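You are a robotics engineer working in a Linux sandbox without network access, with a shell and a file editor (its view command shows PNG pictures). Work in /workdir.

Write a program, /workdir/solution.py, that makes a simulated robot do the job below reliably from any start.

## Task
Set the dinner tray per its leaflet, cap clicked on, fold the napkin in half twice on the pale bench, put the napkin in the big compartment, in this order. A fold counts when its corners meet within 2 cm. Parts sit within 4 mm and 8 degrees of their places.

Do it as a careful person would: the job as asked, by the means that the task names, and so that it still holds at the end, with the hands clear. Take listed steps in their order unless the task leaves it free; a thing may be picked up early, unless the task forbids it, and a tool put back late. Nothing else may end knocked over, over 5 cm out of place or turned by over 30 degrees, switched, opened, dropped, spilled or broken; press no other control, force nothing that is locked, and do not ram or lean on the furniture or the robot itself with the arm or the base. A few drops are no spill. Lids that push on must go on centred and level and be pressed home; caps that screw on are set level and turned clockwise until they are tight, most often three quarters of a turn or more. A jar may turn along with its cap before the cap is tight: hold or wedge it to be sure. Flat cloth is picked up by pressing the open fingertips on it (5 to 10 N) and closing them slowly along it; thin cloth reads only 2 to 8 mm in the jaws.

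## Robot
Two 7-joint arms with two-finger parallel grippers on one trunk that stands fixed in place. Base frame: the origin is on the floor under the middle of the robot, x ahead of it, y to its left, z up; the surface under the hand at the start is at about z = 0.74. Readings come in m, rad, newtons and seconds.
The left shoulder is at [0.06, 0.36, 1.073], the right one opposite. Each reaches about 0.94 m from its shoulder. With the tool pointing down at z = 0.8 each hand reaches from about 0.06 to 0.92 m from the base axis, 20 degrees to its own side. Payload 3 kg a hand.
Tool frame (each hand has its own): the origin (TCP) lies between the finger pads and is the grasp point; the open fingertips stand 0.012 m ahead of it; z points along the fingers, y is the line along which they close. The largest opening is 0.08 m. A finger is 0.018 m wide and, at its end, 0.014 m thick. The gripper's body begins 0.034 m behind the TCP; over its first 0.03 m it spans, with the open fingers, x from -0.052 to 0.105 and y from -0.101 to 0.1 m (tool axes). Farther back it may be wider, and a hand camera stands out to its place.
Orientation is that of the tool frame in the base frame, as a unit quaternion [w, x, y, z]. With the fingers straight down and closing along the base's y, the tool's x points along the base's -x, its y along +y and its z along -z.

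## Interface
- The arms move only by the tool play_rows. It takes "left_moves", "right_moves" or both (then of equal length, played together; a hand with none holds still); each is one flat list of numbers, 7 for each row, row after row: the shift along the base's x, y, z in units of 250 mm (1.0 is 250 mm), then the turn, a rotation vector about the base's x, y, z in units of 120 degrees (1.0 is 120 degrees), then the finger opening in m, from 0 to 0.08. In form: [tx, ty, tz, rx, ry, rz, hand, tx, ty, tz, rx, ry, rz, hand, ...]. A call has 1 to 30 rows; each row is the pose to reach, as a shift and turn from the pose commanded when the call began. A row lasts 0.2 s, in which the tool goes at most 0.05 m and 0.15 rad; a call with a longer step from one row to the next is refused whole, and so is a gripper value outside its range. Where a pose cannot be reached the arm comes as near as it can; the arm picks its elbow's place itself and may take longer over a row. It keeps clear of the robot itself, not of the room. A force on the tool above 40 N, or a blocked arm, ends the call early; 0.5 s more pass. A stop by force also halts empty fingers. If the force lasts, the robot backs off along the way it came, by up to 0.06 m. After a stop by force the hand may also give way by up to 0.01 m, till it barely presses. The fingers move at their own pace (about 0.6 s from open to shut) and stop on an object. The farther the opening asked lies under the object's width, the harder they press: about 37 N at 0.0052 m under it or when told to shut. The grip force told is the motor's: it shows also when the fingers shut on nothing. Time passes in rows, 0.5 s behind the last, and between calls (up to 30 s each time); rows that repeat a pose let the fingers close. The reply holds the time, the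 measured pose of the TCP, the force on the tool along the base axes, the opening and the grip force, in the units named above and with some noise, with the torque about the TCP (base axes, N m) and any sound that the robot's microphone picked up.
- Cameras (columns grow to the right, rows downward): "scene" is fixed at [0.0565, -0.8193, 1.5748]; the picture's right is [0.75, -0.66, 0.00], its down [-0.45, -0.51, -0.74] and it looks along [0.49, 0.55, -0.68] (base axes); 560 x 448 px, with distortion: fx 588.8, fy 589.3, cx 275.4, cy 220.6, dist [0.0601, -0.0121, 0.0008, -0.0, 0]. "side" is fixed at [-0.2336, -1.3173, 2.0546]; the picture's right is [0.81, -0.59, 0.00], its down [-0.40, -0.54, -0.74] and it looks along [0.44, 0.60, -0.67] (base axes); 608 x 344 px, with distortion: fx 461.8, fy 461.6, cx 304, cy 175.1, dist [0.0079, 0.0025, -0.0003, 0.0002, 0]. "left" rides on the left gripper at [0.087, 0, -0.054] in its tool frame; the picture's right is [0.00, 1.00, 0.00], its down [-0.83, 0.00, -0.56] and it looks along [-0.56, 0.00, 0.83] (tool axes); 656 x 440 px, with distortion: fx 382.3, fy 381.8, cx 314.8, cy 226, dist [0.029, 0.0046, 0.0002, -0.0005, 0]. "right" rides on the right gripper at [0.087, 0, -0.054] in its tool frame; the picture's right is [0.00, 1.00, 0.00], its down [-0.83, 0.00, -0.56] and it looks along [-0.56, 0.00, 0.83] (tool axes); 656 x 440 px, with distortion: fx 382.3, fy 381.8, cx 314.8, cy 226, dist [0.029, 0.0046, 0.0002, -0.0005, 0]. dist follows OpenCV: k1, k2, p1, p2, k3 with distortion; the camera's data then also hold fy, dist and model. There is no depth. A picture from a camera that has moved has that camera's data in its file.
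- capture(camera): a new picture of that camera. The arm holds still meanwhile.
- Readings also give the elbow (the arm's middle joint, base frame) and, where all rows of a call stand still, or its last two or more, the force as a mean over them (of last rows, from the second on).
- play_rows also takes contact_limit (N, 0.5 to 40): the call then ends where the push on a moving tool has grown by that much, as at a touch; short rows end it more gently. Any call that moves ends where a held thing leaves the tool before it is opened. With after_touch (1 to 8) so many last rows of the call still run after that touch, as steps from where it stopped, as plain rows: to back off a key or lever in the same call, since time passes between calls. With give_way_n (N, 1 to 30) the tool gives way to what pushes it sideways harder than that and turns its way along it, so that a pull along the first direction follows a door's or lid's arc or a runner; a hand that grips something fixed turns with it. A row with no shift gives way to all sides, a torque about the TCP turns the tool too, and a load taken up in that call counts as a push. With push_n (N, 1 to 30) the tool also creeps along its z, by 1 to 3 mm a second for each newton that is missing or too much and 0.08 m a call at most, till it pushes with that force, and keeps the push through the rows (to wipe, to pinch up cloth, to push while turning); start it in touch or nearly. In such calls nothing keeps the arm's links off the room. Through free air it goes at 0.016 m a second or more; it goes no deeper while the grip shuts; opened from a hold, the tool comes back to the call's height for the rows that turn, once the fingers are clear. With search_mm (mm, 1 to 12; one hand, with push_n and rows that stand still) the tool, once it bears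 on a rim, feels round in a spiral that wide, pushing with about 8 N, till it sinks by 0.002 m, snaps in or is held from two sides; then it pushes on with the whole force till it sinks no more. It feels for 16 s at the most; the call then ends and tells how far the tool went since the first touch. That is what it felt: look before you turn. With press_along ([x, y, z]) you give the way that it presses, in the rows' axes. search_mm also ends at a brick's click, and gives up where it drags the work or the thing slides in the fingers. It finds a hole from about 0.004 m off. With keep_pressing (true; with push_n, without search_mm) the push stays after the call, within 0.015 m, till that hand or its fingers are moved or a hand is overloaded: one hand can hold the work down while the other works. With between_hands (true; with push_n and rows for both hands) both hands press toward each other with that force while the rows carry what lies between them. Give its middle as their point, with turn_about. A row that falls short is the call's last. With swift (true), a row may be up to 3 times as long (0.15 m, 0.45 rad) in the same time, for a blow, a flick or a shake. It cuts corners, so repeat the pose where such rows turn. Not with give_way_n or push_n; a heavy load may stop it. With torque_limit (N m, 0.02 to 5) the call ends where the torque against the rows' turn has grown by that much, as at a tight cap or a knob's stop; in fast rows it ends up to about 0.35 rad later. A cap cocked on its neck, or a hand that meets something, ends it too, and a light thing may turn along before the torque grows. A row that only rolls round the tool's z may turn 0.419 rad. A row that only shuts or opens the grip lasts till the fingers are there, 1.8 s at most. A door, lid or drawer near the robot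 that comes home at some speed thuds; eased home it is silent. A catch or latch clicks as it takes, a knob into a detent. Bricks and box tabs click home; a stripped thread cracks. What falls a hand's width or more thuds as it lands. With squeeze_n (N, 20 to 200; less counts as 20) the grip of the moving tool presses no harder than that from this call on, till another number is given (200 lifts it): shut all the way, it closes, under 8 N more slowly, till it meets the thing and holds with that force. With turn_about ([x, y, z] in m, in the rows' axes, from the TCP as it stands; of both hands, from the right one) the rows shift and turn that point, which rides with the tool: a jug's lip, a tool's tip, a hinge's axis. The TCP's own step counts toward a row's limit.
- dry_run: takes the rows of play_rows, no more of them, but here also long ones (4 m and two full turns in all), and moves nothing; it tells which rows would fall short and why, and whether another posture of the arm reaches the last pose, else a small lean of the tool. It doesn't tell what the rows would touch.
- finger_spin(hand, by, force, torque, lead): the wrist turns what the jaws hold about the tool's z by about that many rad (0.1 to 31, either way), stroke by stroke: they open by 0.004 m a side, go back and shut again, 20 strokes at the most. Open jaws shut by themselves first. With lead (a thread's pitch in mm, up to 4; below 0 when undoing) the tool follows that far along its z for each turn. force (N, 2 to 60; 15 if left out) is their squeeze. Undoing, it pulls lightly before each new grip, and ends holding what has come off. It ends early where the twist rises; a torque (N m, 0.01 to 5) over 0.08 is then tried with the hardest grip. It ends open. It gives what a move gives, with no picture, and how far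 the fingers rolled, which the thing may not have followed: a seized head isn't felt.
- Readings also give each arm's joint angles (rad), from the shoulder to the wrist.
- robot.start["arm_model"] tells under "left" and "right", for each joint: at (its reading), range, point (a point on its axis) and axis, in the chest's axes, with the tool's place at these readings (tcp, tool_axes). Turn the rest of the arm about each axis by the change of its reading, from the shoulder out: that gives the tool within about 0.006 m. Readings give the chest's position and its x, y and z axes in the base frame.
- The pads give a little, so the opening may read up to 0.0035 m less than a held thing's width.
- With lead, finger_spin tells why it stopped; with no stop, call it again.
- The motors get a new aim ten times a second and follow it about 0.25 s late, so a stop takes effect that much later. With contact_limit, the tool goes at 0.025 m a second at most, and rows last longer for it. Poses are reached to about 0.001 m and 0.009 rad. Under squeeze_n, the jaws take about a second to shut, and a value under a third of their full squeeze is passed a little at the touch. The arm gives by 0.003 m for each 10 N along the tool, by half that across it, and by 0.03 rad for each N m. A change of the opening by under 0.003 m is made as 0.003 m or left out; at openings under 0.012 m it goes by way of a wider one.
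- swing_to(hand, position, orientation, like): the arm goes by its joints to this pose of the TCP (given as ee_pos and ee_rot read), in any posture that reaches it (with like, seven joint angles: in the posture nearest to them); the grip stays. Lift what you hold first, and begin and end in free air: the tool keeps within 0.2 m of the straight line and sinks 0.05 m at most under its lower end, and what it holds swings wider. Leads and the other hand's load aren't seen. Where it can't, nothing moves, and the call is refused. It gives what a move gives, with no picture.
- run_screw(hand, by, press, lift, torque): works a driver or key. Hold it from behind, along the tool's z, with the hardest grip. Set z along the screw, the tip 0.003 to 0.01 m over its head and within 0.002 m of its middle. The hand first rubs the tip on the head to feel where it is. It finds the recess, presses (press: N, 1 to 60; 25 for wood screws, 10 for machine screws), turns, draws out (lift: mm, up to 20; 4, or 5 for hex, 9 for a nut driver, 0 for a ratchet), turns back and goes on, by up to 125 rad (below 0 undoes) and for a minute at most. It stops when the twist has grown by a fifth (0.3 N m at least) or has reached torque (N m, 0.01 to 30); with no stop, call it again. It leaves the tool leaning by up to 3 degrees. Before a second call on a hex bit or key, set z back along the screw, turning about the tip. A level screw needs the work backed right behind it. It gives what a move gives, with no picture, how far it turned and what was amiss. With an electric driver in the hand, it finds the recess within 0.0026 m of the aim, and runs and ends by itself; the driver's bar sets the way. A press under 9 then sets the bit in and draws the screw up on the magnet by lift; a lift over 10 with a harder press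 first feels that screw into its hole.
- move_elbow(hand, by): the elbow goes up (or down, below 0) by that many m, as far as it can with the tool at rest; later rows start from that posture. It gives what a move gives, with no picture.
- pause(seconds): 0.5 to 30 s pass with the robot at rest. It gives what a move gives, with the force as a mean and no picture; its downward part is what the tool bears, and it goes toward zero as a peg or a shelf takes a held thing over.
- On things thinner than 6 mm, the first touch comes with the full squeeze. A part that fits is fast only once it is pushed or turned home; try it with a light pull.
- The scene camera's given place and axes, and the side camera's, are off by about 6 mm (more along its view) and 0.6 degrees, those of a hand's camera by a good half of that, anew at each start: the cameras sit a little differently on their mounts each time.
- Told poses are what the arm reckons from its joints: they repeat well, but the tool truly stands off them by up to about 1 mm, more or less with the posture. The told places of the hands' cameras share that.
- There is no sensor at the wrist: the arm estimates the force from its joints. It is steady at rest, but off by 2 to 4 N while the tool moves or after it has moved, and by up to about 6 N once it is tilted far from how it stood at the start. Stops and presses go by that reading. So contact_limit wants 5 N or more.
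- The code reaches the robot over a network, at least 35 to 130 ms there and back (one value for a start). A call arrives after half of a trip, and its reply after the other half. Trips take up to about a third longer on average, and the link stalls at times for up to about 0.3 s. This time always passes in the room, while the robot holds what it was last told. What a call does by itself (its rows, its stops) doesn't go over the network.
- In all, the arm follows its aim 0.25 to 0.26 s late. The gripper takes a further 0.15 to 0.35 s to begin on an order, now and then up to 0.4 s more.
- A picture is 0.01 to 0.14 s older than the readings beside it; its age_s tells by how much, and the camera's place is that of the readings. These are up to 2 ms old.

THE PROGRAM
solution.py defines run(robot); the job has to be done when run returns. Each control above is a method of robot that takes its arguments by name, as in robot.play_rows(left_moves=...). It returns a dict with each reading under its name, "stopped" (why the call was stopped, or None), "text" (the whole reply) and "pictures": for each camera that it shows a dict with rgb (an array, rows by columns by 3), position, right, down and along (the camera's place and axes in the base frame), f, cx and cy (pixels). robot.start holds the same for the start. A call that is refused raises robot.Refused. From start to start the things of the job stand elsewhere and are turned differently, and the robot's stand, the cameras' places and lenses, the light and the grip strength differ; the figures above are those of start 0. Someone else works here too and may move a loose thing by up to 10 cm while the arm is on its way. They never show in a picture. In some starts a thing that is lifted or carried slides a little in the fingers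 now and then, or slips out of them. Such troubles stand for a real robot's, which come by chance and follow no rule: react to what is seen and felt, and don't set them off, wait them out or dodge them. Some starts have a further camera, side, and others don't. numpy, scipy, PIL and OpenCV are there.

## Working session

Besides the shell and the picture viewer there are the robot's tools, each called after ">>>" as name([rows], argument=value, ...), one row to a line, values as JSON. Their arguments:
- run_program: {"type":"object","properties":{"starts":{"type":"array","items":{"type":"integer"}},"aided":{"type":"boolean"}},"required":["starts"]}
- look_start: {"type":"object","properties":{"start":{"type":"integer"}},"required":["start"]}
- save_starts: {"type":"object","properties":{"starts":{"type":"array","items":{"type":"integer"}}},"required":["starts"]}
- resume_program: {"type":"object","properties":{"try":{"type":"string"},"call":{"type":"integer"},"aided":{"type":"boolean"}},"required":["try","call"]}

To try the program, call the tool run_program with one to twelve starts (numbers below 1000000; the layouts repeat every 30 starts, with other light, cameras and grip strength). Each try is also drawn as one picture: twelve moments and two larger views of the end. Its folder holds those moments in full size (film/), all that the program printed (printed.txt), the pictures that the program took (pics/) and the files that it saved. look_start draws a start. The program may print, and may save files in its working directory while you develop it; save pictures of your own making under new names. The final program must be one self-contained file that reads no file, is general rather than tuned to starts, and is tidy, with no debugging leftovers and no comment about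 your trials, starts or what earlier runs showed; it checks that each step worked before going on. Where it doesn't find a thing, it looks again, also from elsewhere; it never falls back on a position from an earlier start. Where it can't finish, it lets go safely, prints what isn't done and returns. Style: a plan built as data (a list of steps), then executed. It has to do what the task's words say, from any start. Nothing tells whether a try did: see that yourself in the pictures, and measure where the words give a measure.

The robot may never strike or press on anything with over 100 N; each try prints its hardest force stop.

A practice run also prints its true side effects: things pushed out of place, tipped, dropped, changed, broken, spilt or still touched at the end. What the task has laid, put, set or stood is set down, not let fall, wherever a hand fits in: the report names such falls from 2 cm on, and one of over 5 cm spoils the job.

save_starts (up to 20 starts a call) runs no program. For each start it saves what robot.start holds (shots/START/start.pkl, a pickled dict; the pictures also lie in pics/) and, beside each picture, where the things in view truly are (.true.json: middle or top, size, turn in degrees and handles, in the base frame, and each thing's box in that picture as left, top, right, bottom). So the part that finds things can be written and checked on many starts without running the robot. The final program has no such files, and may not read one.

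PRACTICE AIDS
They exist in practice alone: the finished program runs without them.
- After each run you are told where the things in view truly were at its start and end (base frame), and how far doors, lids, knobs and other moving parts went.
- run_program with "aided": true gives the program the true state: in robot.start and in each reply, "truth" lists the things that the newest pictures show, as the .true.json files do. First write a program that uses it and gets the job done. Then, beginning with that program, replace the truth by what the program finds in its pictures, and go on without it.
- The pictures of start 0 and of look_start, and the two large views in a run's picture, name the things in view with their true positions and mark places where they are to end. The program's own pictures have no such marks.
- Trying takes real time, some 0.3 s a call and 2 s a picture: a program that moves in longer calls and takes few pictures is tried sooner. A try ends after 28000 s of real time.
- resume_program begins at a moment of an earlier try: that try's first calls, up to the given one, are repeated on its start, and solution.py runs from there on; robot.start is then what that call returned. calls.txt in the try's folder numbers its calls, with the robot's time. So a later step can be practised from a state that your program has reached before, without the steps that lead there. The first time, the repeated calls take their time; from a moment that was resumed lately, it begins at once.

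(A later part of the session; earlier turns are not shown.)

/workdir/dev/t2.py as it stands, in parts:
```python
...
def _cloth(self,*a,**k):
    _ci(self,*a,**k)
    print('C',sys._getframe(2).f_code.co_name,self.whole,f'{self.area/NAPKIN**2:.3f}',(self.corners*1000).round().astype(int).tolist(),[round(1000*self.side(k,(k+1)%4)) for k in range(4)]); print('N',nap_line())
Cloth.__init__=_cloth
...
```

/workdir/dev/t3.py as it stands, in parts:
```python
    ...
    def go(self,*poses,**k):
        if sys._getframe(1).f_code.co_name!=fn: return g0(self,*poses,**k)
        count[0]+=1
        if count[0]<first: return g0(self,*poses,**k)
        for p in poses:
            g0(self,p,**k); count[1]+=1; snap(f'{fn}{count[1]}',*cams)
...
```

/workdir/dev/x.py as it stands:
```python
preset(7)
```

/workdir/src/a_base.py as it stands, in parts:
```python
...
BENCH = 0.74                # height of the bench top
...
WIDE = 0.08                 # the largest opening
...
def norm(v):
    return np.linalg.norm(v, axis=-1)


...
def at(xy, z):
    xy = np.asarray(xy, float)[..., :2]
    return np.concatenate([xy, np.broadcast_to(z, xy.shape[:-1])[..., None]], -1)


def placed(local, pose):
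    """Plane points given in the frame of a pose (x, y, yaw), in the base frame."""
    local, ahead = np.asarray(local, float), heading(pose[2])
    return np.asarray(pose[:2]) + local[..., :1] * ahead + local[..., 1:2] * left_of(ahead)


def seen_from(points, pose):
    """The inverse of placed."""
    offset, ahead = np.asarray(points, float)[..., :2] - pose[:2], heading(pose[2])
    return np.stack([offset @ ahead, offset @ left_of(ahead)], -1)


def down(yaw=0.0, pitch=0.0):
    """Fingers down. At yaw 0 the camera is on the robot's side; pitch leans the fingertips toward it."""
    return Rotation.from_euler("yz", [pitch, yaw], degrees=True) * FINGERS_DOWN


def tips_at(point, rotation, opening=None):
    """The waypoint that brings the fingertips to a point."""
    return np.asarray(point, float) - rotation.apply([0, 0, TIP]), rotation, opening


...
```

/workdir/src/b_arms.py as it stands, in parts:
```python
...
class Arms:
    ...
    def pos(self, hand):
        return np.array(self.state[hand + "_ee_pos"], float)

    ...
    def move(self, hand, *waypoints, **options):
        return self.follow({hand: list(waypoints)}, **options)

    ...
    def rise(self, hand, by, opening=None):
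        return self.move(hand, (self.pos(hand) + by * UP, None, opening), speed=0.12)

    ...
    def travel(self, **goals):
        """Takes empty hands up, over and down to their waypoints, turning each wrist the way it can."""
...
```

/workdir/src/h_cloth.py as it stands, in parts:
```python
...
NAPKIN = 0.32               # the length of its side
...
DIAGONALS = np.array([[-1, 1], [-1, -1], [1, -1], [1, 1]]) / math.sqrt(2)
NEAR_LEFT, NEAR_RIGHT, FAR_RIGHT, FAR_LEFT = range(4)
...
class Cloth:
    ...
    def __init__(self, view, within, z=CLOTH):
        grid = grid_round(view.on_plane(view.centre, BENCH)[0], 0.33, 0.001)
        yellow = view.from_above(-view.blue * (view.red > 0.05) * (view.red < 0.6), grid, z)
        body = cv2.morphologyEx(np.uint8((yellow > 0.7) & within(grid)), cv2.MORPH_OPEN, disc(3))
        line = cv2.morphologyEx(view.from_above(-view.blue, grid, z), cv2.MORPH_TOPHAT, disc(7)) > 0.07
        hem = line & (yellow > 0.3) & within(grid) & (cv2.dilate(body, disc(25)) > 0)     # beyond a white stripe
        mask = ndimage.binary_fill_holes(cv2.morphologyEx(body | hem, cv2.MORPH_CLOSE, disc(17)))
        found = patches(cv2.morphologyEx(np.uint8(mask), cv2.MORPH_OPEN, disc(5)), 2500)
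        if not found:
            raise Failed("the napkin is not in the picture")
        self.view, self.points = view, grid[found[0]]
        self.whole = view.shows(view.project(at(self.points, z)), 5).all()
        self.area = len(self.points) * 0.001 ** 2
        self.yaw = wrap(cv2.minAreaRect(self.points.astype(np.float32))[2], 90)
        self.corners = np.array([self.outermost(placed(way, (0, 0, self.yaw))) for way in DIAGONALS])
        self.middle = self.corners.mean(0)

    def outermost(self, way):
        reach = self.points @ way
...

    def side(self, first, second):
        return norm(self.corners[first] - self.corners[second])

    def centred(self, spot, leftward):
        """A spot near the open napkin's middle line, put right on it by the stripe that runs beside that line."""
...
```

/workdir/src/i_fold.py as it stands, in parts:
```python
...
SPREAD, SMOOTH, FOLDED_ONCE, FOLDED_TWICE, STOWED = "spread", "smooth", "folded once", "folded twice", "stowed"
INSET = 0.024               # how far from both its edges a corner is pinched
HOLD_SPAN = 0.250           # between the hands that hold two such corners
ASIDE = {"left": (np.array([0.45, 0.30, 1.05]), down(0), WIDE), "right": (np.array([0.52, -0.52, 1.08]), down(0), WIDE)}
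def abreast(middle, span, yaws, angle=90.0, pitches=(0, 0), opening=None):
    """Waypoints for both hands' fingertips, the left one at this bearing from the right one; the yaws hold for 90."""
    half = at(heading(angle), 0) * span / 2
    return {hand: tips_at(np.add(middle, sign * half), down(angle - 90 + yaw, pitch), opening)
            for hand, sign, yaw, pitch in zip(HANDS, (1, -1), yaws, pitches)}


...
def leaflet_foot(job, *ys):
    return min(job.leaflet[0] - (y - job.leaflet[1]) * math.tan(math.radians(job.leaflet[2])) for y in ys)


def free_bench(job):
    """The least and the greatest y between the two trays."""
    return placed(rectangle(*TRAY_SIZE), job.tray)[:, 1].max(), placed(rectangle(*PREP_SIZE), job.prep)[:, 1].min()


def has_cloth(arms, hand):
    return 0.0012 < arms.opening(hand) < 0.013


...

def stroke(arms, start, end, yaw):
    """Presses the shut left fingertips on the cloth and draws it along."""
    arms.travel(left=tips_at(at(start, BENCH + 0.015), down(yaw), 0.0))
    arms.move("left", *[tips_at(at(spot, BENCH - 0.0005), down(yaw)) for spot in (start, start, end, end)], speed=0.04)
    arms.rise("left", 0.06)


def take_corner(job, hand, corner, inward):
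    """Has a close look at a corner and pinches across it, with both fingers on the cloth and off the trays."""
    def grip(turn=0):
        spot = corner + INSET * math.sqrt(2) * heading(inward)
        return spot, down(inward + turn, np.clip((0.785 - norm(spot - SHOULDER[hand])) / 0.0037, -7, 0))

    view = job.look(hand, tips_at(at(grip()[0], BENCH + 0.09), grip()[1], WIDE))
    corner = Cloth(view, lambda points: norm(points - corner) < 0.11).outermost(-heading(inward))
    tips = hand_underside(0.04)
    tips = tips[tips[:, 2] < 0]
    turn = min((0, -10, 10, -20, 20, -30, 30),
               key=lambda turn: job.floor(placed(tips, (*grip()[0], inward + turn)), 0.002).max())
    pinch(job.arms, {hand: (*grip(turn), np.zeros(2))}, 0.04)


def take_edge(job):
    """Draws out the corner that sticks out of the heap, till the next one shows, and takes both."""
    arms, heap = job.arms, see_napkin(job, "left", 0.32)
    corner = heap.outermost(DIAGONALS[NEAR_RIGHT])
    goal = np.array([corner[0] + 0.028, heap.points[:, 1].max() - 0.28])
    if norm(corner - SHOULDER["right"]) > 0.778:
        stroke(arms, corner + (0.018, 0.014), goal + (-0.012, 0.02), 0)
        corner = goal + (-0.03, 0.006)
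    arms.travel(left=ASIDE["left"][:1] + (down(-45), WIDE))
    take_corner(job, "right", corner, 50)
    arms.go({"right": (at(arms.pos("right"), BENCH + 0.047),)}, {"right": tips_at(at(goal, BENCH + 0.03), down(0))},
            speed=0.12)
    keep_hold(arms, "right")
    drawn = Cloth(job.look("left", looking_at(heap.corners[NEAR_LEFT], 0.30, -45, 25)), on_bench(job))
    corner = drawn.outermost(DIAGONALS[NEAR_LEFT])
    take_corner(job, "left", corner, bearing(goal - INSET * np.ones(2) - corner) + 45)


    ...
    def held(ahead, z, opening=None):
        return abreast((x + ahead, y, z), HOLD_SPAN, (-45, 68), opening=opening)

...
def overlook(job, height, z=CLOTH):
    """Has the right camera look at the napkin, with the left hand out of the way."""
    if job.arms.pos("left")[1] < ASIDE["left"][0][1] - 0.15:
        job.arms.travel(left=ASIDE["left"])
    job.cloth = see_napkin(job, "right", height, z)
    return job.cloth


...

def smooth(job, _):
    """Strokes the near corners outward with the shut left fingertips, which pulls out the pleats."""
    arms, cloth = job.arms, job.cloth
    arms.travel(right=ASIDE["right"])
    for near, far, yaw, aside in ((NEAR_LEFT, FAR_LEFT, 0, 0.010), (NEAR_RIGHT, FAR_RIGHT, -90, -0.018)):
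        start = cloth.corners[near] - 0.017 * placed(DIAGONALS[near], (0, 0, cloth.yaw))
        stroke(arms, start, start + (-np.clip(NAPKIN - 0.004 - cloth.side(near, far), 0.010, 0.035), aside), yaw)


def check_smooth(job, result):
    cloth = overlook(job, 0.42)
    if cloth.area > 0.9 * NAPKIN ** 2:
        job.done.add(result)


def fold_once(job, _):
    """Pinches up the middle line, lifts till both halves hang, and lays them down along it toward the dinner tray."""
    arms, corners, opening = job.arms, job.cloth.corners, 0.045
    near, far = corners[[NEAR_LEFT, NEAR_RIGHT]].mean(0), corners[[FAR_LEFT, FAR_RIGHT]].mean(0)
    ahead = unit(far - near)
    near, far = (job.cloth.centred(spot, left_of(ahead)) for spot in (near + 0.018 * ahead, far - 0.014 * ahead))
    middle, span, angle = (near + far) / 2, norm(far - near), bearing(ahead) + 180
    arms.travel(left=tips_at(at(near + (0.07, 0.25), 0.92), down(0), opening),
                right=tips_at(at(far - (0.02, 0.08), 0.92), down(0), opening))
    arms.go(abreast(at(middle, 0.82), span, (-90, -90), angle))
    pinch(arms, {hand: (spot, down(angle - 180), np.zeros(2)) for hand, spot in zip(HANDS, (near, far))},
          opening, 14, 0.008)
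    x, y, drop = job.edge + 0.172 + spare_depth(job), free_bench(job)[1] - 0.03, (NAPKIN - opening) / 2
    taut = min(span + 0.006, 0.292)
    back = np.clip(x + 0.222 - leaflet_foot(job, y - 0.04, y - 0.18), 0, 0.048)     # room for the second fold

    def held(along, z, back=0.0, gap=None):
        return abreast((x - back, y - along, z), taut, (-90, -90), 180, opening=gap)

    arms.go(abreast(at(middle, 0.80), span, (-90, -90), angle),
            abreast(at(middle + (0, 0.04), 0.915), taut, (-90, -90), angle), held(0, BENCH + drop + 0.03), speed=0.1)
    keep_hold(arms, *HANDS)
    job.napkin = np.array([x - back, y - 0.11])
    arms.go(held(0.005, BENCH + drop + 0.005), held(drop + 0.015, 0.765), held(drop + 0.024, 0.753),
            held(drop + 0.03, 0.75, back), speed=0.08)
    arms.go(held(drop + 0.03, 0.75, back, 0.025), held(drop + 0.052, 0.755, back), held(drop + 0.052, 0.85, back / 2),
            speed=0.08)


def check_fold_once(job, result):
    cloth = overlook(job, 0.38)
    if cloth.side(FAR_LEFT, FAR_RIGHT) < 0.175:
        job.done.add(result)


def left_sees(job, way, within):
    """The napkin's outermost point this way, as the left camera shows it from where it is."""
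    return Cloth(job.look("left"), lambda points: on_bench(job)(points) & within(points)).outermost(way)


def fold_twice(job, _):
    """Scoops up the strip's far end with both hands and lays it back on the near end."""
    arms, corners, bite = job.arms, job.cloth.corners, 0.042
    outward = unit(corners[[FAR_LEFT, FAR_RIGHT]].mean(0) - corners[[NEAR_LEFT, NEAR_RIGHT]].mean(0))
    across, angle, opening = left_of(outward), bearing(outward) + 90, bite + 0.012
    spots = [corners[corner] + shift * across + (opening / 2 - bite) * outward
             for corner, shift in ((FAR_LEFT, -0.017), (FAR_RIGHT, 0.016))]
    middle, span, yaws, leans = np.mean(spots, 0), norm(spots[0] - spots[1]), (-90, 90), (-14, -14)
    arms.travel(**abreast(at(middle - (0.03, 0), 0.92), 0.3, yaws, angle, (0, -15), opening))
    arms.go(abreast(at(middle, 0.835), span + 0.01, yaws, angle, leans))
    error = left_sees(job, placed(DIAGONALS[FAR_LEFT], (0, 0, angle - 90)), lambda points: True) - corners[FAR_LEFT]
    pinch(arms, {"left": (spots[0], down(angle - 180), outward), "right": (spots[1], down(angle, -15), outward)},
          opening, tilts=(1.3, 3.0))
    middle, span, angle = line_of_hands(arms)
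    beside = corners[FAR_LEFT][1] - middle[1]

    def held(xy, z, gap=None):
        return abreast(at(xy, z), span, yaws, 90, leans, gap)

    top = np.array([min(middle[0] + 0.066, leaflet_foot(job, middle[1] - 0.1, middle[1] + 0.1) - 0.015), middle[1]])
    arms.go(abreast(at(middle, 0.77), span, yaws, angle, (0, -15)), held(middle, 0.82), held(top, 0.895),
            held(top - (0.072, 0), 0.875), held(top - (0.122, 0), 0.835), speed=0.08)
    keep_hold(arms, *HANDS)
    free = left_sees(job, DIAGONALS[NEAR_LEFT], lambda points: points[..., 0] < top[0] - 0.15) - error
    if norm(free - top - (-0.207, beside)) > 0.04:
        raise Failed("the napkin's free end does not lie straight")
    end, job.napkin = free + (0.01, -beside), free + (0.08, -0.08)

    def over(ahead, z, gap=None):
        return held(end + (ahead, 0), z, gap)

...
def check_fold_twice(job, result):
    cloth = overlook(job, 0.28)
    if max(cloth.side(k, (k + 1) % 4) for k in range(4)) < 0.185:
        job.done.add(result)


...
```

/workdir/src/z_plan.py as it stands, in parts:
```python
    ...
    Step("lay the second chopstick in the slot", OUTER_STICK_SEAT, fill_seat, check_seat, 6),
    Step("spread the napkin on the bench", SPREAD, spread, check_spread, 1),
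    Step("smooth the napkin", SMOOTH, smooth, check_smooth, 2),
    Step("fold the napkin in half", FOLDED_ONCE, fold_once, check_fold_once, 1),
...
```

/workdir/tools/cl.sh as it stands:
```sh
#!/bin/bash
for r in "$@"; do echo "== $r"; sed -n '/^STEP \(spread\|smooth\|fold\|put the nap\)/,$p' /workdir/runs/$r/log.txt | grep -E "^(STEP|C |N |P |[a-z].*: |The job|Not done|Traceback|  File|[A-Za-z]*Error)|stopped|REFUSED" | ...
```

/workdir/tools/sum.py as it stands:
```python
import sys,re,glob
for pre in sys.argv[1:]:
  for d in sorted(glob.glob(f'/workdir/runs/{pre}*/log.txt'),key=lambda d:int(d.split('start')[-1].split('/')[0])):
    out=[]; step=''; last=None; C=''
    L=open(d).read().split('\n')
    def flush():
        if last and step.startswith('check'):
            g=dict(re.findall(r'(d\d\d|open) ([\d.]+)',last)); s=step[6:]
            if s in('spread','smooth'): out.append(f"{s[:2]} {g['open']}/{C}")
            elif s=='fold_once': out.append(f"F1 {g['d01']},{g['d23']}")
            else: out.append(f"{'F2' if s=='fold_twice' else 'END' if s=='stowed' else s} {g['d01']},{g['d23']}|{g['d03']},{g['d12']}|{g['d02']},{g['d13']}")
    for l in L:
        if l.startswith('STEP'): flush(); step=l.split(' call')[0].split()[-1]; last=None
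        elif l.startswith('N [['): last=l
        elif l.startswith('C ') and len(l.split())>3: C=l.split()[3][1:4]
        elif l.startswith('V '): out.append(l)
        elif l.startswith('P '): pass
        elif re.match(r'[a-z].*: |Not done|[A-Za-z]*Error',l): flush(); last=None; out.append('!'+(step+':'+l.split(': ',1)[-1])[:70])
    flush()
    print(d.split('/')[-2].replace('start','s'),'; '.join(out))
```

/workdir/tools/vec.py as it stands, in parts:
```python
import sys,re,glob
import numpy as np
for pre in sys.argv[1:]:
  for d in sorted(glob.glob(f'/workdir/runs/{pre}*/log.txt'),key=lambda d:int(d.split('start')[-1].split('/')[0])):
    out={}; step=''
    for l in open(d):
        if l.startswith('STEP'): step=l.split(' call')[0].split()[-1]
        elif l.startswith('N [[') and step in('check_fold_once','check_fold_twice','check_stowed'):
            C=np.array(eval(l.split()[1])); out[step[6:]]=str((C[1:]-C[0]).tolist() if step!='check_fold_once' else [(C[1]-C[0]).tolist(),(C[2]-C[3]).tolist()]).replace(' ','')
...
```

View /workdir/view/out.png

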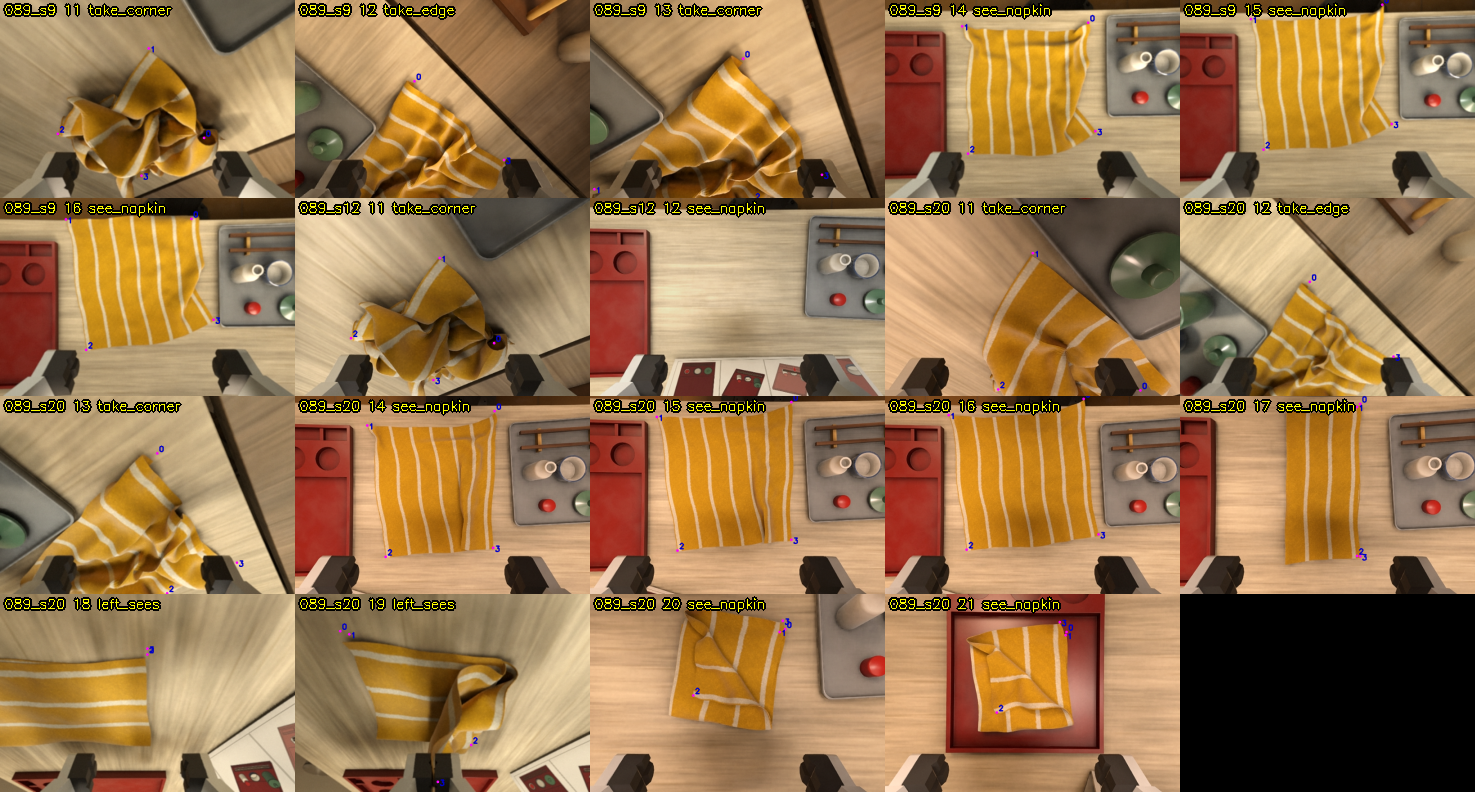

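```bash
cd /workdir; sed -n '/^STEP fold it in half again fold_twice/,/check_fold_twice/p' runs/089_start20/log.txt | cut -c1-250 | sed 's/rt=[0-9.]* //'; for r in 081_start94 088_start{2,10,12,13,14}; do sed -n '/^STEP fold it in half again fold_twice/,/check_fold_twice/p' runs/$r/log.txt | grep -A2 push_n | sed 's/.*t=[0-9.]* | //; s/\[0.[0-9]*, -0.[0-9]*, //g' | cut -c1-150; done; grep -c "left the tool" runs/07[1-9]_start12/log.txt runs/07[1-9]_start20/log.txt runs/080_start20/log.txt
```

```text
STEP fold it in half again fold_twice call 90
  #91 play_rows {} t=205.7 | l[17] [0.657, 0.0255, 0.9321] F[-1.1, 0.1, 1.6] o=0.0541 g=0.0 | r[17] [0.6546, -0.2771, 0.9312] F[0.5, 0.8, 0.1] o=0.0541 g=0.0
  #92 play_rows {} t=207.0 | l[4] [0.6851, -0.0522, 0.8468] F[-2.0, 1.1, 2.2] o=0.0541 g=0.0 | r[4] [0.6854, -0.1964, 0.8467] F[-0.4, 0.1, -0.3] o=0.0541 g=0.0
  #93 capture {'camera': 'left'} rt=1.2
LOOK 18 left_sees left
C g False 0.278 [[553, -53], [451, -231], [700, -236], [689, -51]] [205, 249, 185, 136]
N [[369,-46,747],[373,-52,741],[690,-51,741],[690,-44,742]] open 0.51 d01 9 d23 7 d03 321 d12 317 d02 321 d13 317
C left sees [ 0.6892 -0.0515]
  #94 play_rows {'squeeze_n': 200} t=208.9 | l[3] [0.6794, -0.0613, 0.7768] F[-0.1, 1.4, 0.6] o=0.0541 g=0.0 | r[3] [0.6929, -0.1916, 0.7765] F[0.2, 0.9, -0.4] o=0.0541 g=0.1
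  #95 play_rows {} t=209.9 | l[2] [0.6783, -0.0613, 0.7577] F[0.5, 0.0, 1.6] o=0.0541 g=0.0 | r[2] [0.6918, -0.1906, 0.7582] F[0.9, 0.4, -0.3] o=0.0541 g=0.1
  #96 play_rows {'push_n': 12, 'press_along': [0, 0, -1]} t=214.4 | l[20] [0.6574, -0.0623, 0.7536] F[3.8, -1.4, 11.9] o=0.0086 g=15.3 | r[20] [0.6711, -0.1904, 0.7559] F[4.4, 4.4, 13.0] o=0.0053 g=6.7
  #97 play_rows {} t=216.0 | l[2] [0.6538, -0.0619, 0.7547] F[1.3, -1.8, 0.8] o=0.0083 g=14.5 | r[2] [0.6677, -0.1903, 0.7565] F[-0.4, 3.4, 0.6] o=0.003 g=37.8
P [('left', 0.0083, 14.5), ('right', 0.003, 37.8)]
  #98 play_rows {} t=221.2 | l[23] [0.6039, -0.0573, 0.8458] F[-0.7, 2.0, 1.7] o=0.002 g=38.0 | r[23] [0.6039, -0.1914, 0.8466] F[0.0, 1.1, 0.6] o=0.003 g=37.8
  #99 capture {'camera': 'left'} rt=1.2
LOOK 19 left_sees left
C g True 0.093 [[522, -40], [506, -216], [577, -223], [578, -46]] [176, 71, 177, 56]
N [[526,-31,747],[529,-37,741],[651,-183,769],[604,-60,850]] open 0.26 d01 9 d23 155 d03 132 d12 192 d02 198 d13 134
C left sees [ 0.5216 -0.0408]
  #100 play_rows {} t=223.4 | l[7] [0.5747, -0.0483, 0.7867] F[0.3, 1.6, 2.6] o=0.002 g=38.1 | r[7] [0.5745, -0.1799, 0.7868] F[0.2, 0.1, 0.4] o=0.003 g=38.1
  #101 play_rows {} t=225.2 | l[4] [0.5744, -0.0476, 0.7866] F[-0.1, 2.0, 1.8] o=0.0495 g=0.0 | r[4] [0.5736, -0.1794, 0.7861] F[0.7, 0.2, -0.4] o=0.0502 g=0.0
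  #102 play_rows {} t=228.8 | l[15] [0.55, -0.0481, 0.7569] F[-1.7, 0.3, 3.8] o=0.0 g=28.9 | r[15] [0.5506, -0.1801, 0.757] F[0.1, 0.2, 0.1] o=0.0 g=29.3
  #103 play_rows {} t=230.3 | l[5] [0.5502, -0.0478, 0.841] F[-0.8, 1.5, -0.4] o=0.0498 g=0.1 | r[5] [0.5508, -0.1801, 0.8414] F[0.5, 0.4, -0.8] o=0.0502 g=0.0
STEP fold it in half again check_fold_twice call 103
l[20] 0.7541] F[2.0, -2.3, 11.6] o=0.0024 g=35.8 | r[20] 0.755] F[3.5, -2.2, 10.9] o=0.0112 g=35.6
l[2] 0.7547] F[1.4, -0.3, 1.6] o=0.0024 g=35.6 | r[2] 0.7578] F[1.4, -1.0, 2.0] o=0.0109 g=36.0
P [('left', 0.0024, 35.6), ('right', 0.0109, 36.0)]
l[20] 0.7536] F[2.9, -0.2, 11.3] o=0.0062 g=8.8 | r[20] 0.7555] F[4.3, 0.8, 10.7] o=0.0085 g=35.0
l[2] 0.7547] F[-1.0, -1.9, 0.5] o=0.0052 g=5.7 | r[2] 0.7565] F[-1.1, 0.9, -0.9] o=0.0082 g=34.1
P [('left', 0.0052, 5.7), ('right', 0.0082, 34.1)]
l[20] 0.7535] F[2.3, -0.3, 12.5] o=0.0065 g=8.7 | r[20] 0.7552] F[-0.4, 2.1, 12.9] o=0.0053 g=3.6
l[2] 0.7548] F[1.1, -1.9, 0.1] o=0.005 g=4.8 | r[2] 0.7567] F[-0.6, 0.7, 1.6] o=0.0034 g=27.0
P [('left', 0.005, 4.8), ('right', 0.0034, 27.0)]
l[20] 0.7538] F[5.3, -0.1, 11.2] o=0.0072 g=11.1 | r[20] 0.7554] F[1.5, -0.6, 13.5] o=0.0091 g=21.2
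l[2] 0.7557] F[2.2, -0.9, 0.1] o=0.0057 g=7.4 | r[2] 0.7577] F[-2.1, 0.2, 0.5] o=0.004 g=10.3
P [('left', 0.0057, 7.4), ('right', 0.004, 10.3)]
l[20] 0.7537] F[2.0, -0.7, 11.7] o=0.0046 g=25.2 | r[20] 0.7552] F[1.5, 1.3, 13.1] o=0.0044 g=14.8
l[2] 0.7542] F[1.1, -3.6, 0.9] o=0.0032 g=42.1 | r[2] 0.7573] F[-0.8, 2.9, 1.3] o=0.004 g=12.7
P [('left', 0.0032, 42.1), ('right', 0.004, 12.7)]
l[20] 0.7537] F[2.2, -0.2, 11.3] o=0.0071 g=8.2 | r[20] 0.7553] F[6.9, 0.3, 10.8] o=0.0124 g=24.0
l[2] 0.7539] F[-0.2, -0.9, 0.8] o=0.0056 g=4.7 | r[2] 0.7562] F[2.1, 0.9, -0.8] o=0.0124 g=23.7
P [('left', 0.0056, 4.7), ('right', 0.0124, 23.7)]
runs/071_start12/log.txt:0
runs/071_start20/log.txt:2
runs/079_start20/log.txt:0
runs/080_start20/log.txt:0
```

```bash
cd /workdir
python3 - <<'EOF'
p='/workdir/src/i_fold.py'; s=open(p).read()
a=s.index('def stroke'); b=s.index('def take_corner')
s=s[:a]+'''def stroke(arms, hand, start, end, yaw=0):
    """Presses the shut fingertips on the cloth and draws it along."""
    arms.travel(**{hand: tips_at(at(start, BENCH + 0.015), down(yaw), 0.0)})
    arms.move(hand, *[tips_at(at(spot, BENCH - 0.0005), down(yaw)) for spot in (start, start, end, end)], speed=0.04)
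    arms.rise(hand, 0.06)


'''+s[b:]
s=s.replace("stroke(arms, corner + (0.018, 0.014), goal + (-0.012, 0.02), 0)",'stroke(arms, "left", corner + (0.018, 0.014), goal + (-0.012, 0.02))')
s=s.replace("corner + INSET * math.sqrt(2)","corner + INSET[hand] * math.sqrt(2)").replace("goal - INSET * np.ones(2) - corner",'goal - INSET["right"] - corner')
s=s.replace("INSET = 0.024               #",'INSET = {"left": 0.019, "right": 0.023}     #').replace("HOLD_SPAN = 0.250","HOLD_SPAN = 0.258")
a=s.index('def smooth'); b=s.index('def fold_once')
s=s[:a]+'''def smooth(job, _):
    """Strokes each corner that falls short out to the corner of a full square, which pulls out the pleats."""
    arms, cloth = job.arms, job.cloth
    frame = (*cloth.middle, np.clip(cloth.yaw, -2, 2))
    local = seen_from(cloth.corners, frame)
    near = max(min(local[:, 0].max() - NAPKIN, local[:, 0].min()), job.edge + 0.008 - cloth.middle[0])
    near = min(near, leaflet_foot(job, *free_bench(job)) - 0.02 - NAPKIN - cloth.middle[0])
    middle = (near + NAPKIN / 2, (local[:, 1].max() + local[:, 1].min()) / 2)
    pulls = placed(middle + DIAGONALS * NAPKIN / math.sqrt(2), frame) - cloth.corners
    for corner, hand, yaw in ((NEAR_LEFT, "left", 0), (NEAR_RIGHT, "left", -90), (FAR_LEFT, "left", 0),
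                              (FAR_RIGHT, "right", 0)):
        pull, outward = pulls[corner], DIAGONALS[corner]
        if np.max(pull * np.sign(outward)) > (0.004 if corner in (NEAR_LEFT, NEAR_RIGHT) else 0.009):
            step_aside(arms, hand)
            start = cloth.corners[corner] - 0.017 * placed(outward, (0, 0, cloth.yaw))
            stroke(arms, hand, start, start + np.clip(pull + 0.004 * outward, -0.05, 0.05), yaw)


def check_smooth(job, result):
    cloth = overlook(job, 0.42)
    if cloth.area > 0.9 * NAPKIN ** 2 and min(cloth.sides) > NAPKIN - 0.012:
        job.done.add(result)


'''+s[b:]
s=s.replace('''    if job.arms.pos("left")[1] < ASIDE["left"][0][1] - 0.15:
        job.arms.travel(left=ASIDE["left"])
''','''    step_aside(job.arms, "right")
''')
s=s.replace('''def has_cloth(''','''def step_aside(arms, worker):
    """Takes the other hand out of the way of the one that is to work."""
    other = "left" if worker == "right" else "right"
    if norm(arms.pos(other) - ASIDE[other][0]) > 0.1:
        arms.travel(**{other: ASIDE[other]})


def has_cloth(''')
s=s.replace('''    arms.travel(left=ASIDE["left"][:1] + (down(-45), WIDE))
''','''    step_aside(arms, "right")
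''')
s=s.replace("cloth.side(FAR_LEFT, FAR_RIGHT)","cloth.sides[FAR_RIGHT]").replace("max(cloth.side(k, (k + 1) % 4) for k in range(4))","max(cloth.sides)")
s=s.replace("((FAR_LEFT, -0.017), (FAR_RIGHT, 0.016))","((FAR_LEFT, -0.022), (FAR_RIGHT, 0.013))")
s=s.replace('''    arms.go(abreast(at(middle, 0.77), span, yaws, angle, (0, -15)), held(middle, 0.82), held(top, 0.895),
            held(top - (0.072, 0), 0.875), held(top - (0.122, 0), 0.835), speed=0.08)
''','''    arms.go(abreast(at(middle - 0.008 * outward, 0.765), span, yaws, angle, (0, -15)),
            held(middle - (0.04, 0), 0.80), speed=0.08)
    left_sees(job, outward, lambda points: True)
    arms.go(held(middle - (0.01, 0), 0.83), held(top, 0.895), held(top - (0.072, 0), 0.875),
            held(top - (0.122, 0), 0.835), speed=0.08)
''')
open(p,'w').write(s)
p='/workdir/src/h_cloth.py'; s=open(p).read()
s=s.replace('''    def side(self, first, second):
        return norm(self.corners[first] - self.corners[second])

''','')
s=s.replace("        self.middle = self.corners.mean(0)\n","        self.middle = self.corners.mean(0)\n        self.sides = norm(np.roll(self.corners, -1, 0) - self.corners)      # from each corner to the next\n")
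open(p,'w').write(s)
p='/workdir/dev/t2.py'; s=open(p).read()
s=s.replace("[round(1000*self.side(k,(k+1)%4)) for k in range(4)]","[round(1000*v) for v in self.sides]")
open(p,'w').write(s)
p='/workdir/src/z_plan.py'; s=open(p).read()
s=s.replace("SMOOTH, smooth, check_smooth, 2","SMOOTH, smooth, check_smooth, 4").replace("SPREAD, spread, check_spread, 1","SPREAD, spread, check_spread, 2")
open(p,'w').write(s)
EOF
sed -n '/^def see_napkin/,$p' src/h_cloth.py | head -3; tools/build.sh dev/t2.py dev/t3.py dev/x.py
```

```text
def see_napkin(job, hand, height, z=CLOTH):
    """Looks straight down on the napkin where it was last seen or laid; if it isn't there, all over the bench."""
    spots = [] if job.napkin is None else [job.napkin]
```

>>> run_program(starts=[9,12,17,18,19,21], aided=true)

```text
start 9: the program ran to its end; ended at 204 s after 90 calls; force stops 0; side effects: none; picture: runs/090_start9/film.png
truly, at the start (base frame, m): tea cup middle [0.429, 0.186, 0.78], turned -89.0 degrees; dipping dish middle [0.43, 0.104, 0.757], turned -89.0 degrees; vinegar flask middle [0.431, 0.028, 0.779], turned -89.0 degrees; tea cup lid middle [0.507, 0.147, 0.758], turned -89.0 degrees; walnut chopstick middle [0.341, 0.105, 0.759], turned -89.0 degrees; walnut chopstick middle [0.375, 0.105, 0.759], turned -89.0 degrees; flask cap middle [0.508, 0.057, 0.754], turned -89.0 degrees; napkin middle [0.672, 0.265, 0.757], its own corners [[0.613, 0.327, 0.741], [0.594, 0.187, 0.741], [0.751, 0.199, 0.741], [0.734, 0.344, 0.741]], 25% lying open; pale bench top [0.696, -0.25, 0.74], turned -90.0 degrees; big compartment top [0.576, -0.525, 0.745], turned -90.0 degrees; dinner tray leaflet middle [0.87, -0.243, 0.873], turned -84.0 degrees; bamboo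 peg middle [0.597, 0.525, 0.791], turned -90.0 degrees; bamboo peg middle [0.553, 0.525, 0.791], turned -90.0 degrees; dinner tray middle [0.521, -0.525, 0.748], turned -90.0 degrees; bamboo peg middle [0.509, 0.525, 0.791], turned -90.0 degrees; chopstick cup middle [0.686, 0.548, 0.79], turned -90.0 degrees
truly, at the end (base frame, m): tea cup middle [0.429, 0.186, 0.78], turned -89.0 degrees; dipping dish middle [0.43, 0.104, 0.757], turned -89.0 degrees; vinegar flask middle [0.431, 0.028, 0.779], turned -89.0 degrees; tea cup lid middle [0.507, 0.147, 0.758], turned -89.0 degrees; walnut chopstick middle [0.341, 0.105, 0.759], turned -89.0 degrees; walnut chopstick middle [0.375, 0.105, 0.759], turned -89.0 degrees; flask cap middle [0.508, 0.057, 0.754], turned -89.0 degrees; napkin middle [0.474, -0.244, 0.742], its own corners [[0.299, -0.091, 0.741], [0.349, -0.382, 0.758], [0.635, -0.396, 0.741], [0.614, -0.076, 0.741]], 99% lying open; pale bench top [0.696, -0.25, 0.74], turned -90.0 degrees; big compartment top [0.577, -0.529, 0.745], turned -91.0 degrees; bamboo peg middle [0.465, 0.525, 0.791], turned -90.0 degrees; bamboo peg middle [0.509, 0.525, 0.791], turned -90.0 degrees; bamboo peg middle [0.553, 0.525, 0.791], turned -90.0 degrees; grey prep tray middle [0.433, 0.106, 0.748], turned -89.0 degrees; bamboo peg middle [0.597, 0.525, 0.791], turned -90.0 degrees; bamboo peg middle [0.465, 0.57, 0.791], turned -90.0 degrees

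start 12: the program ran to its end; ended at 77 s after 48 calls; force stops 0; side effects: none; picture: runs/090_start12/film.png
truly, at the start (base frame, m): tea cup middle [0.441, 0.177, 0.78], turned -93.0 degrees; dipping dish middle [0.438, 0.095, 0.757], turned -93.0 degrees; vinegar flask middle [0.434, 0.019, 0.779], turned -93.0 degrees; tea cup lid middle [0.517, 0.133, 0.758], turned -93.0 degrees; walnut chopstick middle [0.349, 0.101, 0.759], turned -93.0 degrees; walnut chopstick middle [0.383, 0.1, 0.759], turned -93.0 degrees; flask cap middle [0.513, 0.044, 0.754], turned -93.0 degrees; napkin middle [0.672, 0.265, 0.757], its own corners [[0.613, 0.327, 0.741], [0.594, 0.187, 0.741], [0.751, 0.199, 0.741], [0.734, 0.344, 0.741]], 25% lying open; pale bench top [0.696, -0.25, 0.74], turned -90.0 degrees; big compartment top [0.576, -0.525, 0.745], turned -90.0 degrees; grey prep tray middle [0.441, 0.097, 0.748], turned -93.0 degrees; dinner tray leaflet middle [0.748, -0.129, 0.873], turned -89.0 degrees; bamboo peg middle [0.597, 0.525, 0.791], turned -90.0 degrees; bamboo peg middle [0.553, 0.525, 0.791], turned -90.0 degrees; bamboo peg middle [0.509, 0.525, 0.791], turned -90.0 degrees; bamboo peg middle [0.465, 0.525, 0.791], turned -90.0 degrees
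truly, at the end (base frame, m): tea cup middle [0.441, 0.177, 0.78], turned -93.0 degrees; dipping dish middle [0.438, 0.095, 0.757], turned -93.0 degrees; vinegar flask middle [0.434, 0.019, 0.779], turned -93.0 degrees; tea cup lid middle [0.517, 0.133, 0.758], turned -93.0 degrees; walnut chopstick middle [0.349, 0.101, 0.759], turned -93.0 degrees; walnut chopstick middle [0.383, 0.1, 0.759], turned -93.0 degrees; flask cap middle [0.513, 0.044, 0.754], turned -93.0 degrees; napkin middle [0.669, 0.264, 0.757], its own corners [[0.609, 0.337, 0.741], [0.595, 0.176, 0.743], [0.752, 0.199, 0.741], [0.734, 0.344, 0.741]], 28% lying open; pale bench top [0.696, -0.25, 0.74], turned -90.0 degrees; big compartment top [0.576, -0.525, 0.745], turned -90.0 degrees; grey prep tray middle [0.441, 0.097, 0.748], turned -93.0 degrees; bamboo peg middle [0.597, 0.525, 0.791], turned -90.0 degrees; bamboo peg middle [0.553, 0.525, 0.791], turned -90.0 degrees; bamboo peg middle [0.465, 0.525, 0.791], turned -90.0 degrees; bamboo peg middle [0.509, 0.525, 0.791], turned -90.0 degrees; chopstick cup middle [0.686, 0.548, 0.79], turned -90.0 degrees

start 17: the program ran to its end; ended at 257 s after 111 calls; force stops 1, the hardest at 40 N; side effects: none; picture: runs/090_start17/film.png
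truly, at the start (base frame, m): tea cup middle [0.431, 0.167, 0.78], turned -90.0 degrees; dipping dish middle [0.432, 0.085, 0.757], turned -90.0 degrees; vinegar flask middle [0.432, 0.009, 0.779], turned -90.0 degrees; tea cup lid middle [0.509, 0.127, 0.758], turned -90.0 degrees; walnut chopstick middle [0.343, 0.086, 0.759], turned -90.0 degrees; walnut chopstick middle [0.377, 0.086, 0.759], turned -90.0 degrees; flask cap middle [0.51, 0.037, 0.754], turned -90.0 degrees; napkin middle [0.672, 0.265, 0.757], its own corners [[0.613, 0.327, 0.741], [0.594, 0.187, 0.741], [0.751, 0.199, 0.741], [0.734, 0.344, 0.741]], 25% lying open; pale bench top [0.696, -0.25, 0.74], turned -90.0 degrees; big compartment top [0.576, -0.525, 0.745], turned -90.0 degrees; dinner tray leaflet middle [0.77, -0.17, 0.873], turned -93.0 degrees; bamboo peg middle [0.597, 0.525, 0.791], turned -90.0 degrees; bamboo peg middle [0.553, 0.525, 0.791], turned -90.0 degrees; grey prep tray middle [0.435, 0.087, 0.748], turned -90.0 degrees; bamboo peg middle [0.509, 0.525, 0.791], turned -90.0 degrees; chopstick cup middle [0.686, 0.548, 0.79], turned -90.0 degrees
truly, at the end (base frame, m): tea cup middle [0.431, 0.167, 0.78], turned -90.0 degrees; dipping dish middle [0.432, 0.085, 0.757], turned -90.0 degrees; vinegar flask middle [0.432, 0.009, 0.779], turned -90.0 degrees; tea cup lid middle [0.509, 0.127, 0.758], turned -90.0 degrees; walnut chopstick middle [0.343, 0.086, 0.759], turned -90.0 degrees; walnut chopstick middle [0.377, 0.086, 0.759], turned -90.0 degrees; flask cap middle [0.51, 0.037, 0.754], turned -90.0 degrees; napkin middle [0.481, -0.24, 0.742], its own corners [[0.311, -0.088, 0.741], [0.342, -0.375, 0.741], [0.638, -0.396, 0.741], [0.628, -0.076, 0.741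]], 98% lying open; pale bench top [0.696, -0.25, 0.74], turned -90.0 degrees; big compartment top [0.577, -0.529, 0.745], turned -91.0 degrees; dinner tray leaflet middle [0.77, -0.17, 0.873], turned -93.0 degrees; bamboo peg middle [0.509, 0.525, 0.791], turned -90.0 degrees; bamboo peg middle [0.553, 0.525, 0.791], turned -90.0 degrees; bamboo peg middle [0.597, 0.525, 0.791], turned -90.0 degrees; grey prep tray middle [0.435, 0.087, 0.748], turned -90.0 degrees; bamboo peg middle [0.553, 0.57, 0.791], turned -90.0 degrees

start 18: the program ran to its end; ended at 278 s after 116 calls; force stops 0; side effects: none; picture: runs/090_start18/film.png
truly, at the start (base frame, m): tea cup middle [0.45, 0.169, 0.78], turned -96.0 degrees; dipping dish middle [0.442, 0.087, 0.757], turned -96.0 degrees; vinegar flask middle [0.434, 0.011, 0.779], turned -96.0 degrees; tea cup lid middle [0.524, 0.121, 0.758], turned -96.0 degrees; walnut chopstick middle [0.354, 0.098, 0.759], turned -96.0 degrees; walnut chopstick middle [0.388, 0.095, 0.759], turned -96.0 degrees; flask cap middle [0.515, 0.031, 0.754], turned -96.0 degrees; napkin middle [0.672, 0.265, 0.757], its own corners [[0.613, 0.327, 0.741], [0.594, 0.187, 0.741], [0.751, 0.199, 0.741], [0.734, 0.344, 0.741]], 25% lying open; pale bench top [0.696, -0.25, 0.74], turned -90.0 degrees; big compartment top [0.576, -0.525, 0.745], turned -90.0 degrees; dinner tray leaflet middle [0.81, -0.287, 0.873], turned -89.0 degrees; grey prep tray middle [0.445, 0.089, 0.748], turned -96.0 degrees; bamboo peg middle [0.509, 0.525, 0.791], turned -90.0 degrees; bamboo peg middle [0.465, 0.525, 0.791], turned -90.0 degrees; bamboo peg middle [0.553, 0.525, 0.791], turned -90.0 degrees; bamboo peg middle [0.597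, 0.525, 0.791], turned -90.0 degrees
truly, at the end (base frame, m): tea cup middle [0.45, 0.169, 0.78], turned -96.0 degrees; dipping dish middle [0.442, 0.087, 0.757], turned -96.0 degrees; vinegar flask middle [0.434, 0.011, 0.779], turned -98.0 degrees; tea cup lid middle [0.524, 0.121, 0.758], turned -96.0 degrees; walnut chopstick middle [0.354, 0.098, 0.759], turned -96.0 degrees; walnut chopstick middle [0.388, 0.095, 0.759], turned -96.0 degrees; flask cap middle [0.515, 0.032, 0.754], turned -96.0 degrees; napkin middle [0.576, -0.523, 0.75], its own corners [[0.524, -0.434, 0.746], [0.526, -0.437, 0.746], [0.513, -0.434, 0.755], [0.506, -0.434, 0.746]], 27% lying open; pale bench top [0.696, -0.25, 0.74], turned -90.0 degrees; big compartment top [0.576, -0.525, 0.745], turned -90.0 degrees; dinner tray middle [0.521, -0.525, 0.748], turned -90.0 degrees; dinner tray leaflet middle [0.81, -0.287, 0.873], turned -89.0 degrees; bamboo peg middle [0.465, 0.525, 0.791], turned -90.0 degrees; bamboo peg middle [0.509, 0.525, 0.791], turned -90.0 degrees; bamboo peg middle [0.553, 0.525, 0.791], turned -90.0 degrees; bamboo peg middle [0.597, 0.525, 0.791], turned -90.0 degrees

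start 19: the program ran to its end; ended at 225 s after 103 calls; force stops 3, the hardest at 40 N; side effects: none; picture: runs/090_start19/film.png
truly, at the start (base frame, m): tea cup middle [0.458, 0.182, 0.78], turned -92.0 degrees; dipping dish middle [0.455, 0.1, 0.757], turned -92.0 degrees; vinegar flask middle [0.452, 0.024, 0.779], turned -92.0 degrees; tea cup lid middle [0.534, 0.139, 0.758], turned -92.0 degrees; walnut chopstick middle [0.366, 0.106, 0.759], turned -92.0 degrees; walnut chopstick middle [0.4, 0.104, 0.759], turned -92.0 degrees; flask cap middle [0.531, 0.049, 0.754], turned -92.0 degrees; napkin middle [0.672, 0.265, 0.757], its own corners [[0.613, 0.327, 0.741], [0.594, 0.187, 0.741], [0.751, 0.199, 0.741], [0.734, 0.344, 0.741]], 25% lying open; pale bench top [0.696, -0.25, 0.74], turned -90.0 degrees; big compartment top [0.576, -0.525, 0.745], turned -90.0 degrees; bamboo peg middle [0.597, 0.525, 0.791], turned -90.0 degrees; bamboo peg middle [0.553, 0.525, 0.791], turned -90.0 degrees; bamboo peg middle [0.509, 0.525, 0.791], turned -90.0 degrees; bamboo peg middle [0.465, 0.525, 0.791], turned -90.0 degrees; bamboo peg middle [0.597, 0.57, 0.791], turned -90.0 degrees; bamboo peg middle [0.553, 0.57, 0.791], turned -90.0 degrees
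truly, at the end (base frame, m): tea cup middle [0.458, 0.182, 0.78], turned -92.0 degrees; dipping dish middle [0.455, 0.1, 0.757], turned -92.0 degrees; vinegar flask middle [0.452, 0.024, 0.779], turned -92.0 degrees; tea cup lid middle [0.534, 0.139, 0.758], turned -92.0 degrees; walnut chopstick middle [0.366, 0.106, 0.759], turned -92.0 degrees; walnut chopstick middle [0.4, 0.104, 0.759], turned -92.0 degrees; flask cap middle [0.531, 0.049, 0.754], turned -92.0 degrees; napkin middle [0.473, -0.25, 0.742], its own corners [[0.305, -0.106, 0.743], [0.324, -0.414, 0.741], [0.628, -0.403, 0.741], [0.619, -0.083, 0.741]], 97% lying open; pale bench top [0.696, -0.25, 0.74], turned -90.0 degrees; big compartment top [0.575, -0.534, 0.745], turned -91.0 degrees; bamboo peg middle [0.465, 0.525, 0.791], turned -90.0 degrees; bamboo peg middle [0.509, 0.525, 0.791], turned -90.0 degrees; bamboo peg middle [0.553, 0.525, 0.791], turned -90.0 degrees; grey prep tray middle [0.458, 0.102, 0.748], turned -92.0 degrees; bamboo peg middle [0.597, 0.525, 0.791], turned -90.0 degrees; bamboo peg middle [0.465, 0.57, 0.791], turned -90.0 degrees

start 21: the program ran to its end; ended at 236 s after 102 calls; force stops 0; side effects: none; picture: runs/090_start21/film.png
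truly, at the start (base frame, m): tea cup middle [0.455, 0.18, 0.78], turned -96.0 degrees; dipping dish middle [0.446, 0.098, 0.757], turned -96.0 degrees; vinegar flask middle [0.438, 0.023, 0.779], turned -96.0 degrees; tea cup lid middle [0.529, 0.132, 0.758], turned -96.0 degrees; walnut chopstick middle [0.358, 0.11, 0.759], turned -96.0 degrees; walnut chopstick middle [0.392, 0.106, 0.759], turned -96.0 degrees; flask cap middle [0.519, 0.042, 0.754], turned -96.0 degrees; napkin middle [0.672, 0.265, 0.757], its own corners [[0.613, 0.327, 0.741], [0.594, 0.187, 0.741], [0.751, 0.199, 0.741], [0.734, 0.344, 0.741]], 25% lying open; pale bench top [0.696, -0.25, 0.74], turned -90.0 degrees; big compartment top [0.576, -0.525, 0.745], turned -90.0 degrees; grey prep tray middle [0.45, 0.1, 0.748], turned -96.0 degrees; dinner tray leaflet middle [0.814, -0.276, 0.873], turned -89.0 degrees; bamboo peg middle [0.509, 0.525, 0.791], turned -90.0 degrees; bamboo peg middle [0.465, 0.525, 0.791], turned -90.0 degrees; bamboo peg middle [0.553, 0.525, 0.791], turned -90.0 degrees; bamboo peg middle [0.597, 0.525, 0.791], turned -90.0 degrees
truly, at the end (base frame, m): tea cup middle [0.455, 0.18, 0.78], turned -96.0 degrees; dipping dish middle [0.446, 0.098, 0.757], turned -96.0 degrees; vinegar flask middle [0.438, 0.023, 0.779], turned -96.0 degrees; tea cup lid middle [0.529, 0.132, 0.758], turned -96.0 degrees; walnut chopstick middle [0.358, 0.11, 0.759], turned -96.0 degrees; walnut chopstick middle [0.392, 0.106, 0.759], turned -96.0 degrees; flask cap middle [0.519, 0.042, 0.754], turned -96.0 degrees; napkin middle [0.581, -0.526, 0.751], its own corners [[0.491, -0.445, 0.746], [0.496, -0.449, 0.746], [0.654, -0.589, 0.759], [0.545, -0.452, 0.75]],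 24% lying open; pale bench top [0.696, -0.25, 0.74], turned -90.0 degrees; big compartment top [0.576, -0.525, 0.745], turned -90.0 degrees; dinner tray middle [0.521, -0.525, 0.748], turned -90.0 degrees; dinner tray leaflet middle [0.814, -0.276, 0.873], turned -89.0 degrees; bamboo peg middle [0.465, 0.525, 0.791], turned -90.0 degrees; bamboo peg middle [0.509, 0.525, 0.791], turned -90.0 degrees; bamboo peg middle [0.553, 0.525, 0.791], turned -90.0 degrees; grey prep tray middle [0.45, 0.1, 0.748], turned -96.0 degrees
```

```bash
cd /workdir; python3 tools/sum.py 090; python3 tools/vec.py 090
```

```text
090_s9 sp 0.94/.88; sm 0.98/.93; sm 0.99/.90; sm 0.99/.92; sm 0.99/.93; !check_smooth:smooth the napkin; fold the napkin in half; fold it in ha
090_s12 !spread:stopped in row 3 (right hand): the held thing left the tool; th; !check_spread:the napkin is nowhere to be seen; !spread:the napkin is nowhere to be seen; !check_spread:the napkin is nowhere to be seen; !check_spread:spread the napkin on the bench; smooth the napkin; fold t
090_s17 sp 0.9/.84; sm 0.95/.90; !smooth:stopped in row 10 (right hand): the force on the tool passed it; sm 0.99/.92; sm 0.95/.89; sm 0.98/.92; !check_smooth:smooth the napkin; fold the napkin in half; fold it in ha
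090_s18 sp 0.93/.88; sm 0.98/.92; sm 1.0/.94; F1 9,8; F2 6,11|16,18|15,21; END 4,11|18,16|14,20
090_s19 sp 0.82/.78; !smooth:stopped in row 10 (right hand): the force on the tool passed it; sm 0.9/.84; !smooth:stopped in row 10 (right hand): the force on the tool passed it; sm 0.93/.87; !smooth:stopped in row 10 (right hand): the force on the tool passed it; sm 0.94/.88; sm 0.97/.91; !check_smooth:smooth the napkin; fold the napkin in half; fold it in ha
090_s21 sp 0.93/.86; sm 1.0/.93; F1 9,8; F2 10,169|53,197|207,46; END 6,175|55,212|218,49
090_s9
090_s12
090_s17
090_s18 [[7,-5,0],[3,-7,-1]] [[4,-5,0],[-11,-1,10],[-16,0,0]] [[2,-3,0],[-11,0,9],[-18,0,0]]
090_s19
090_s21 [[6,-7,0],[2,-8,-1]] [[6,-8,0],[128,-162,8],[52,-11,4]] [[5,-4,0],[163,-144,13],[54,-7,4]]
```

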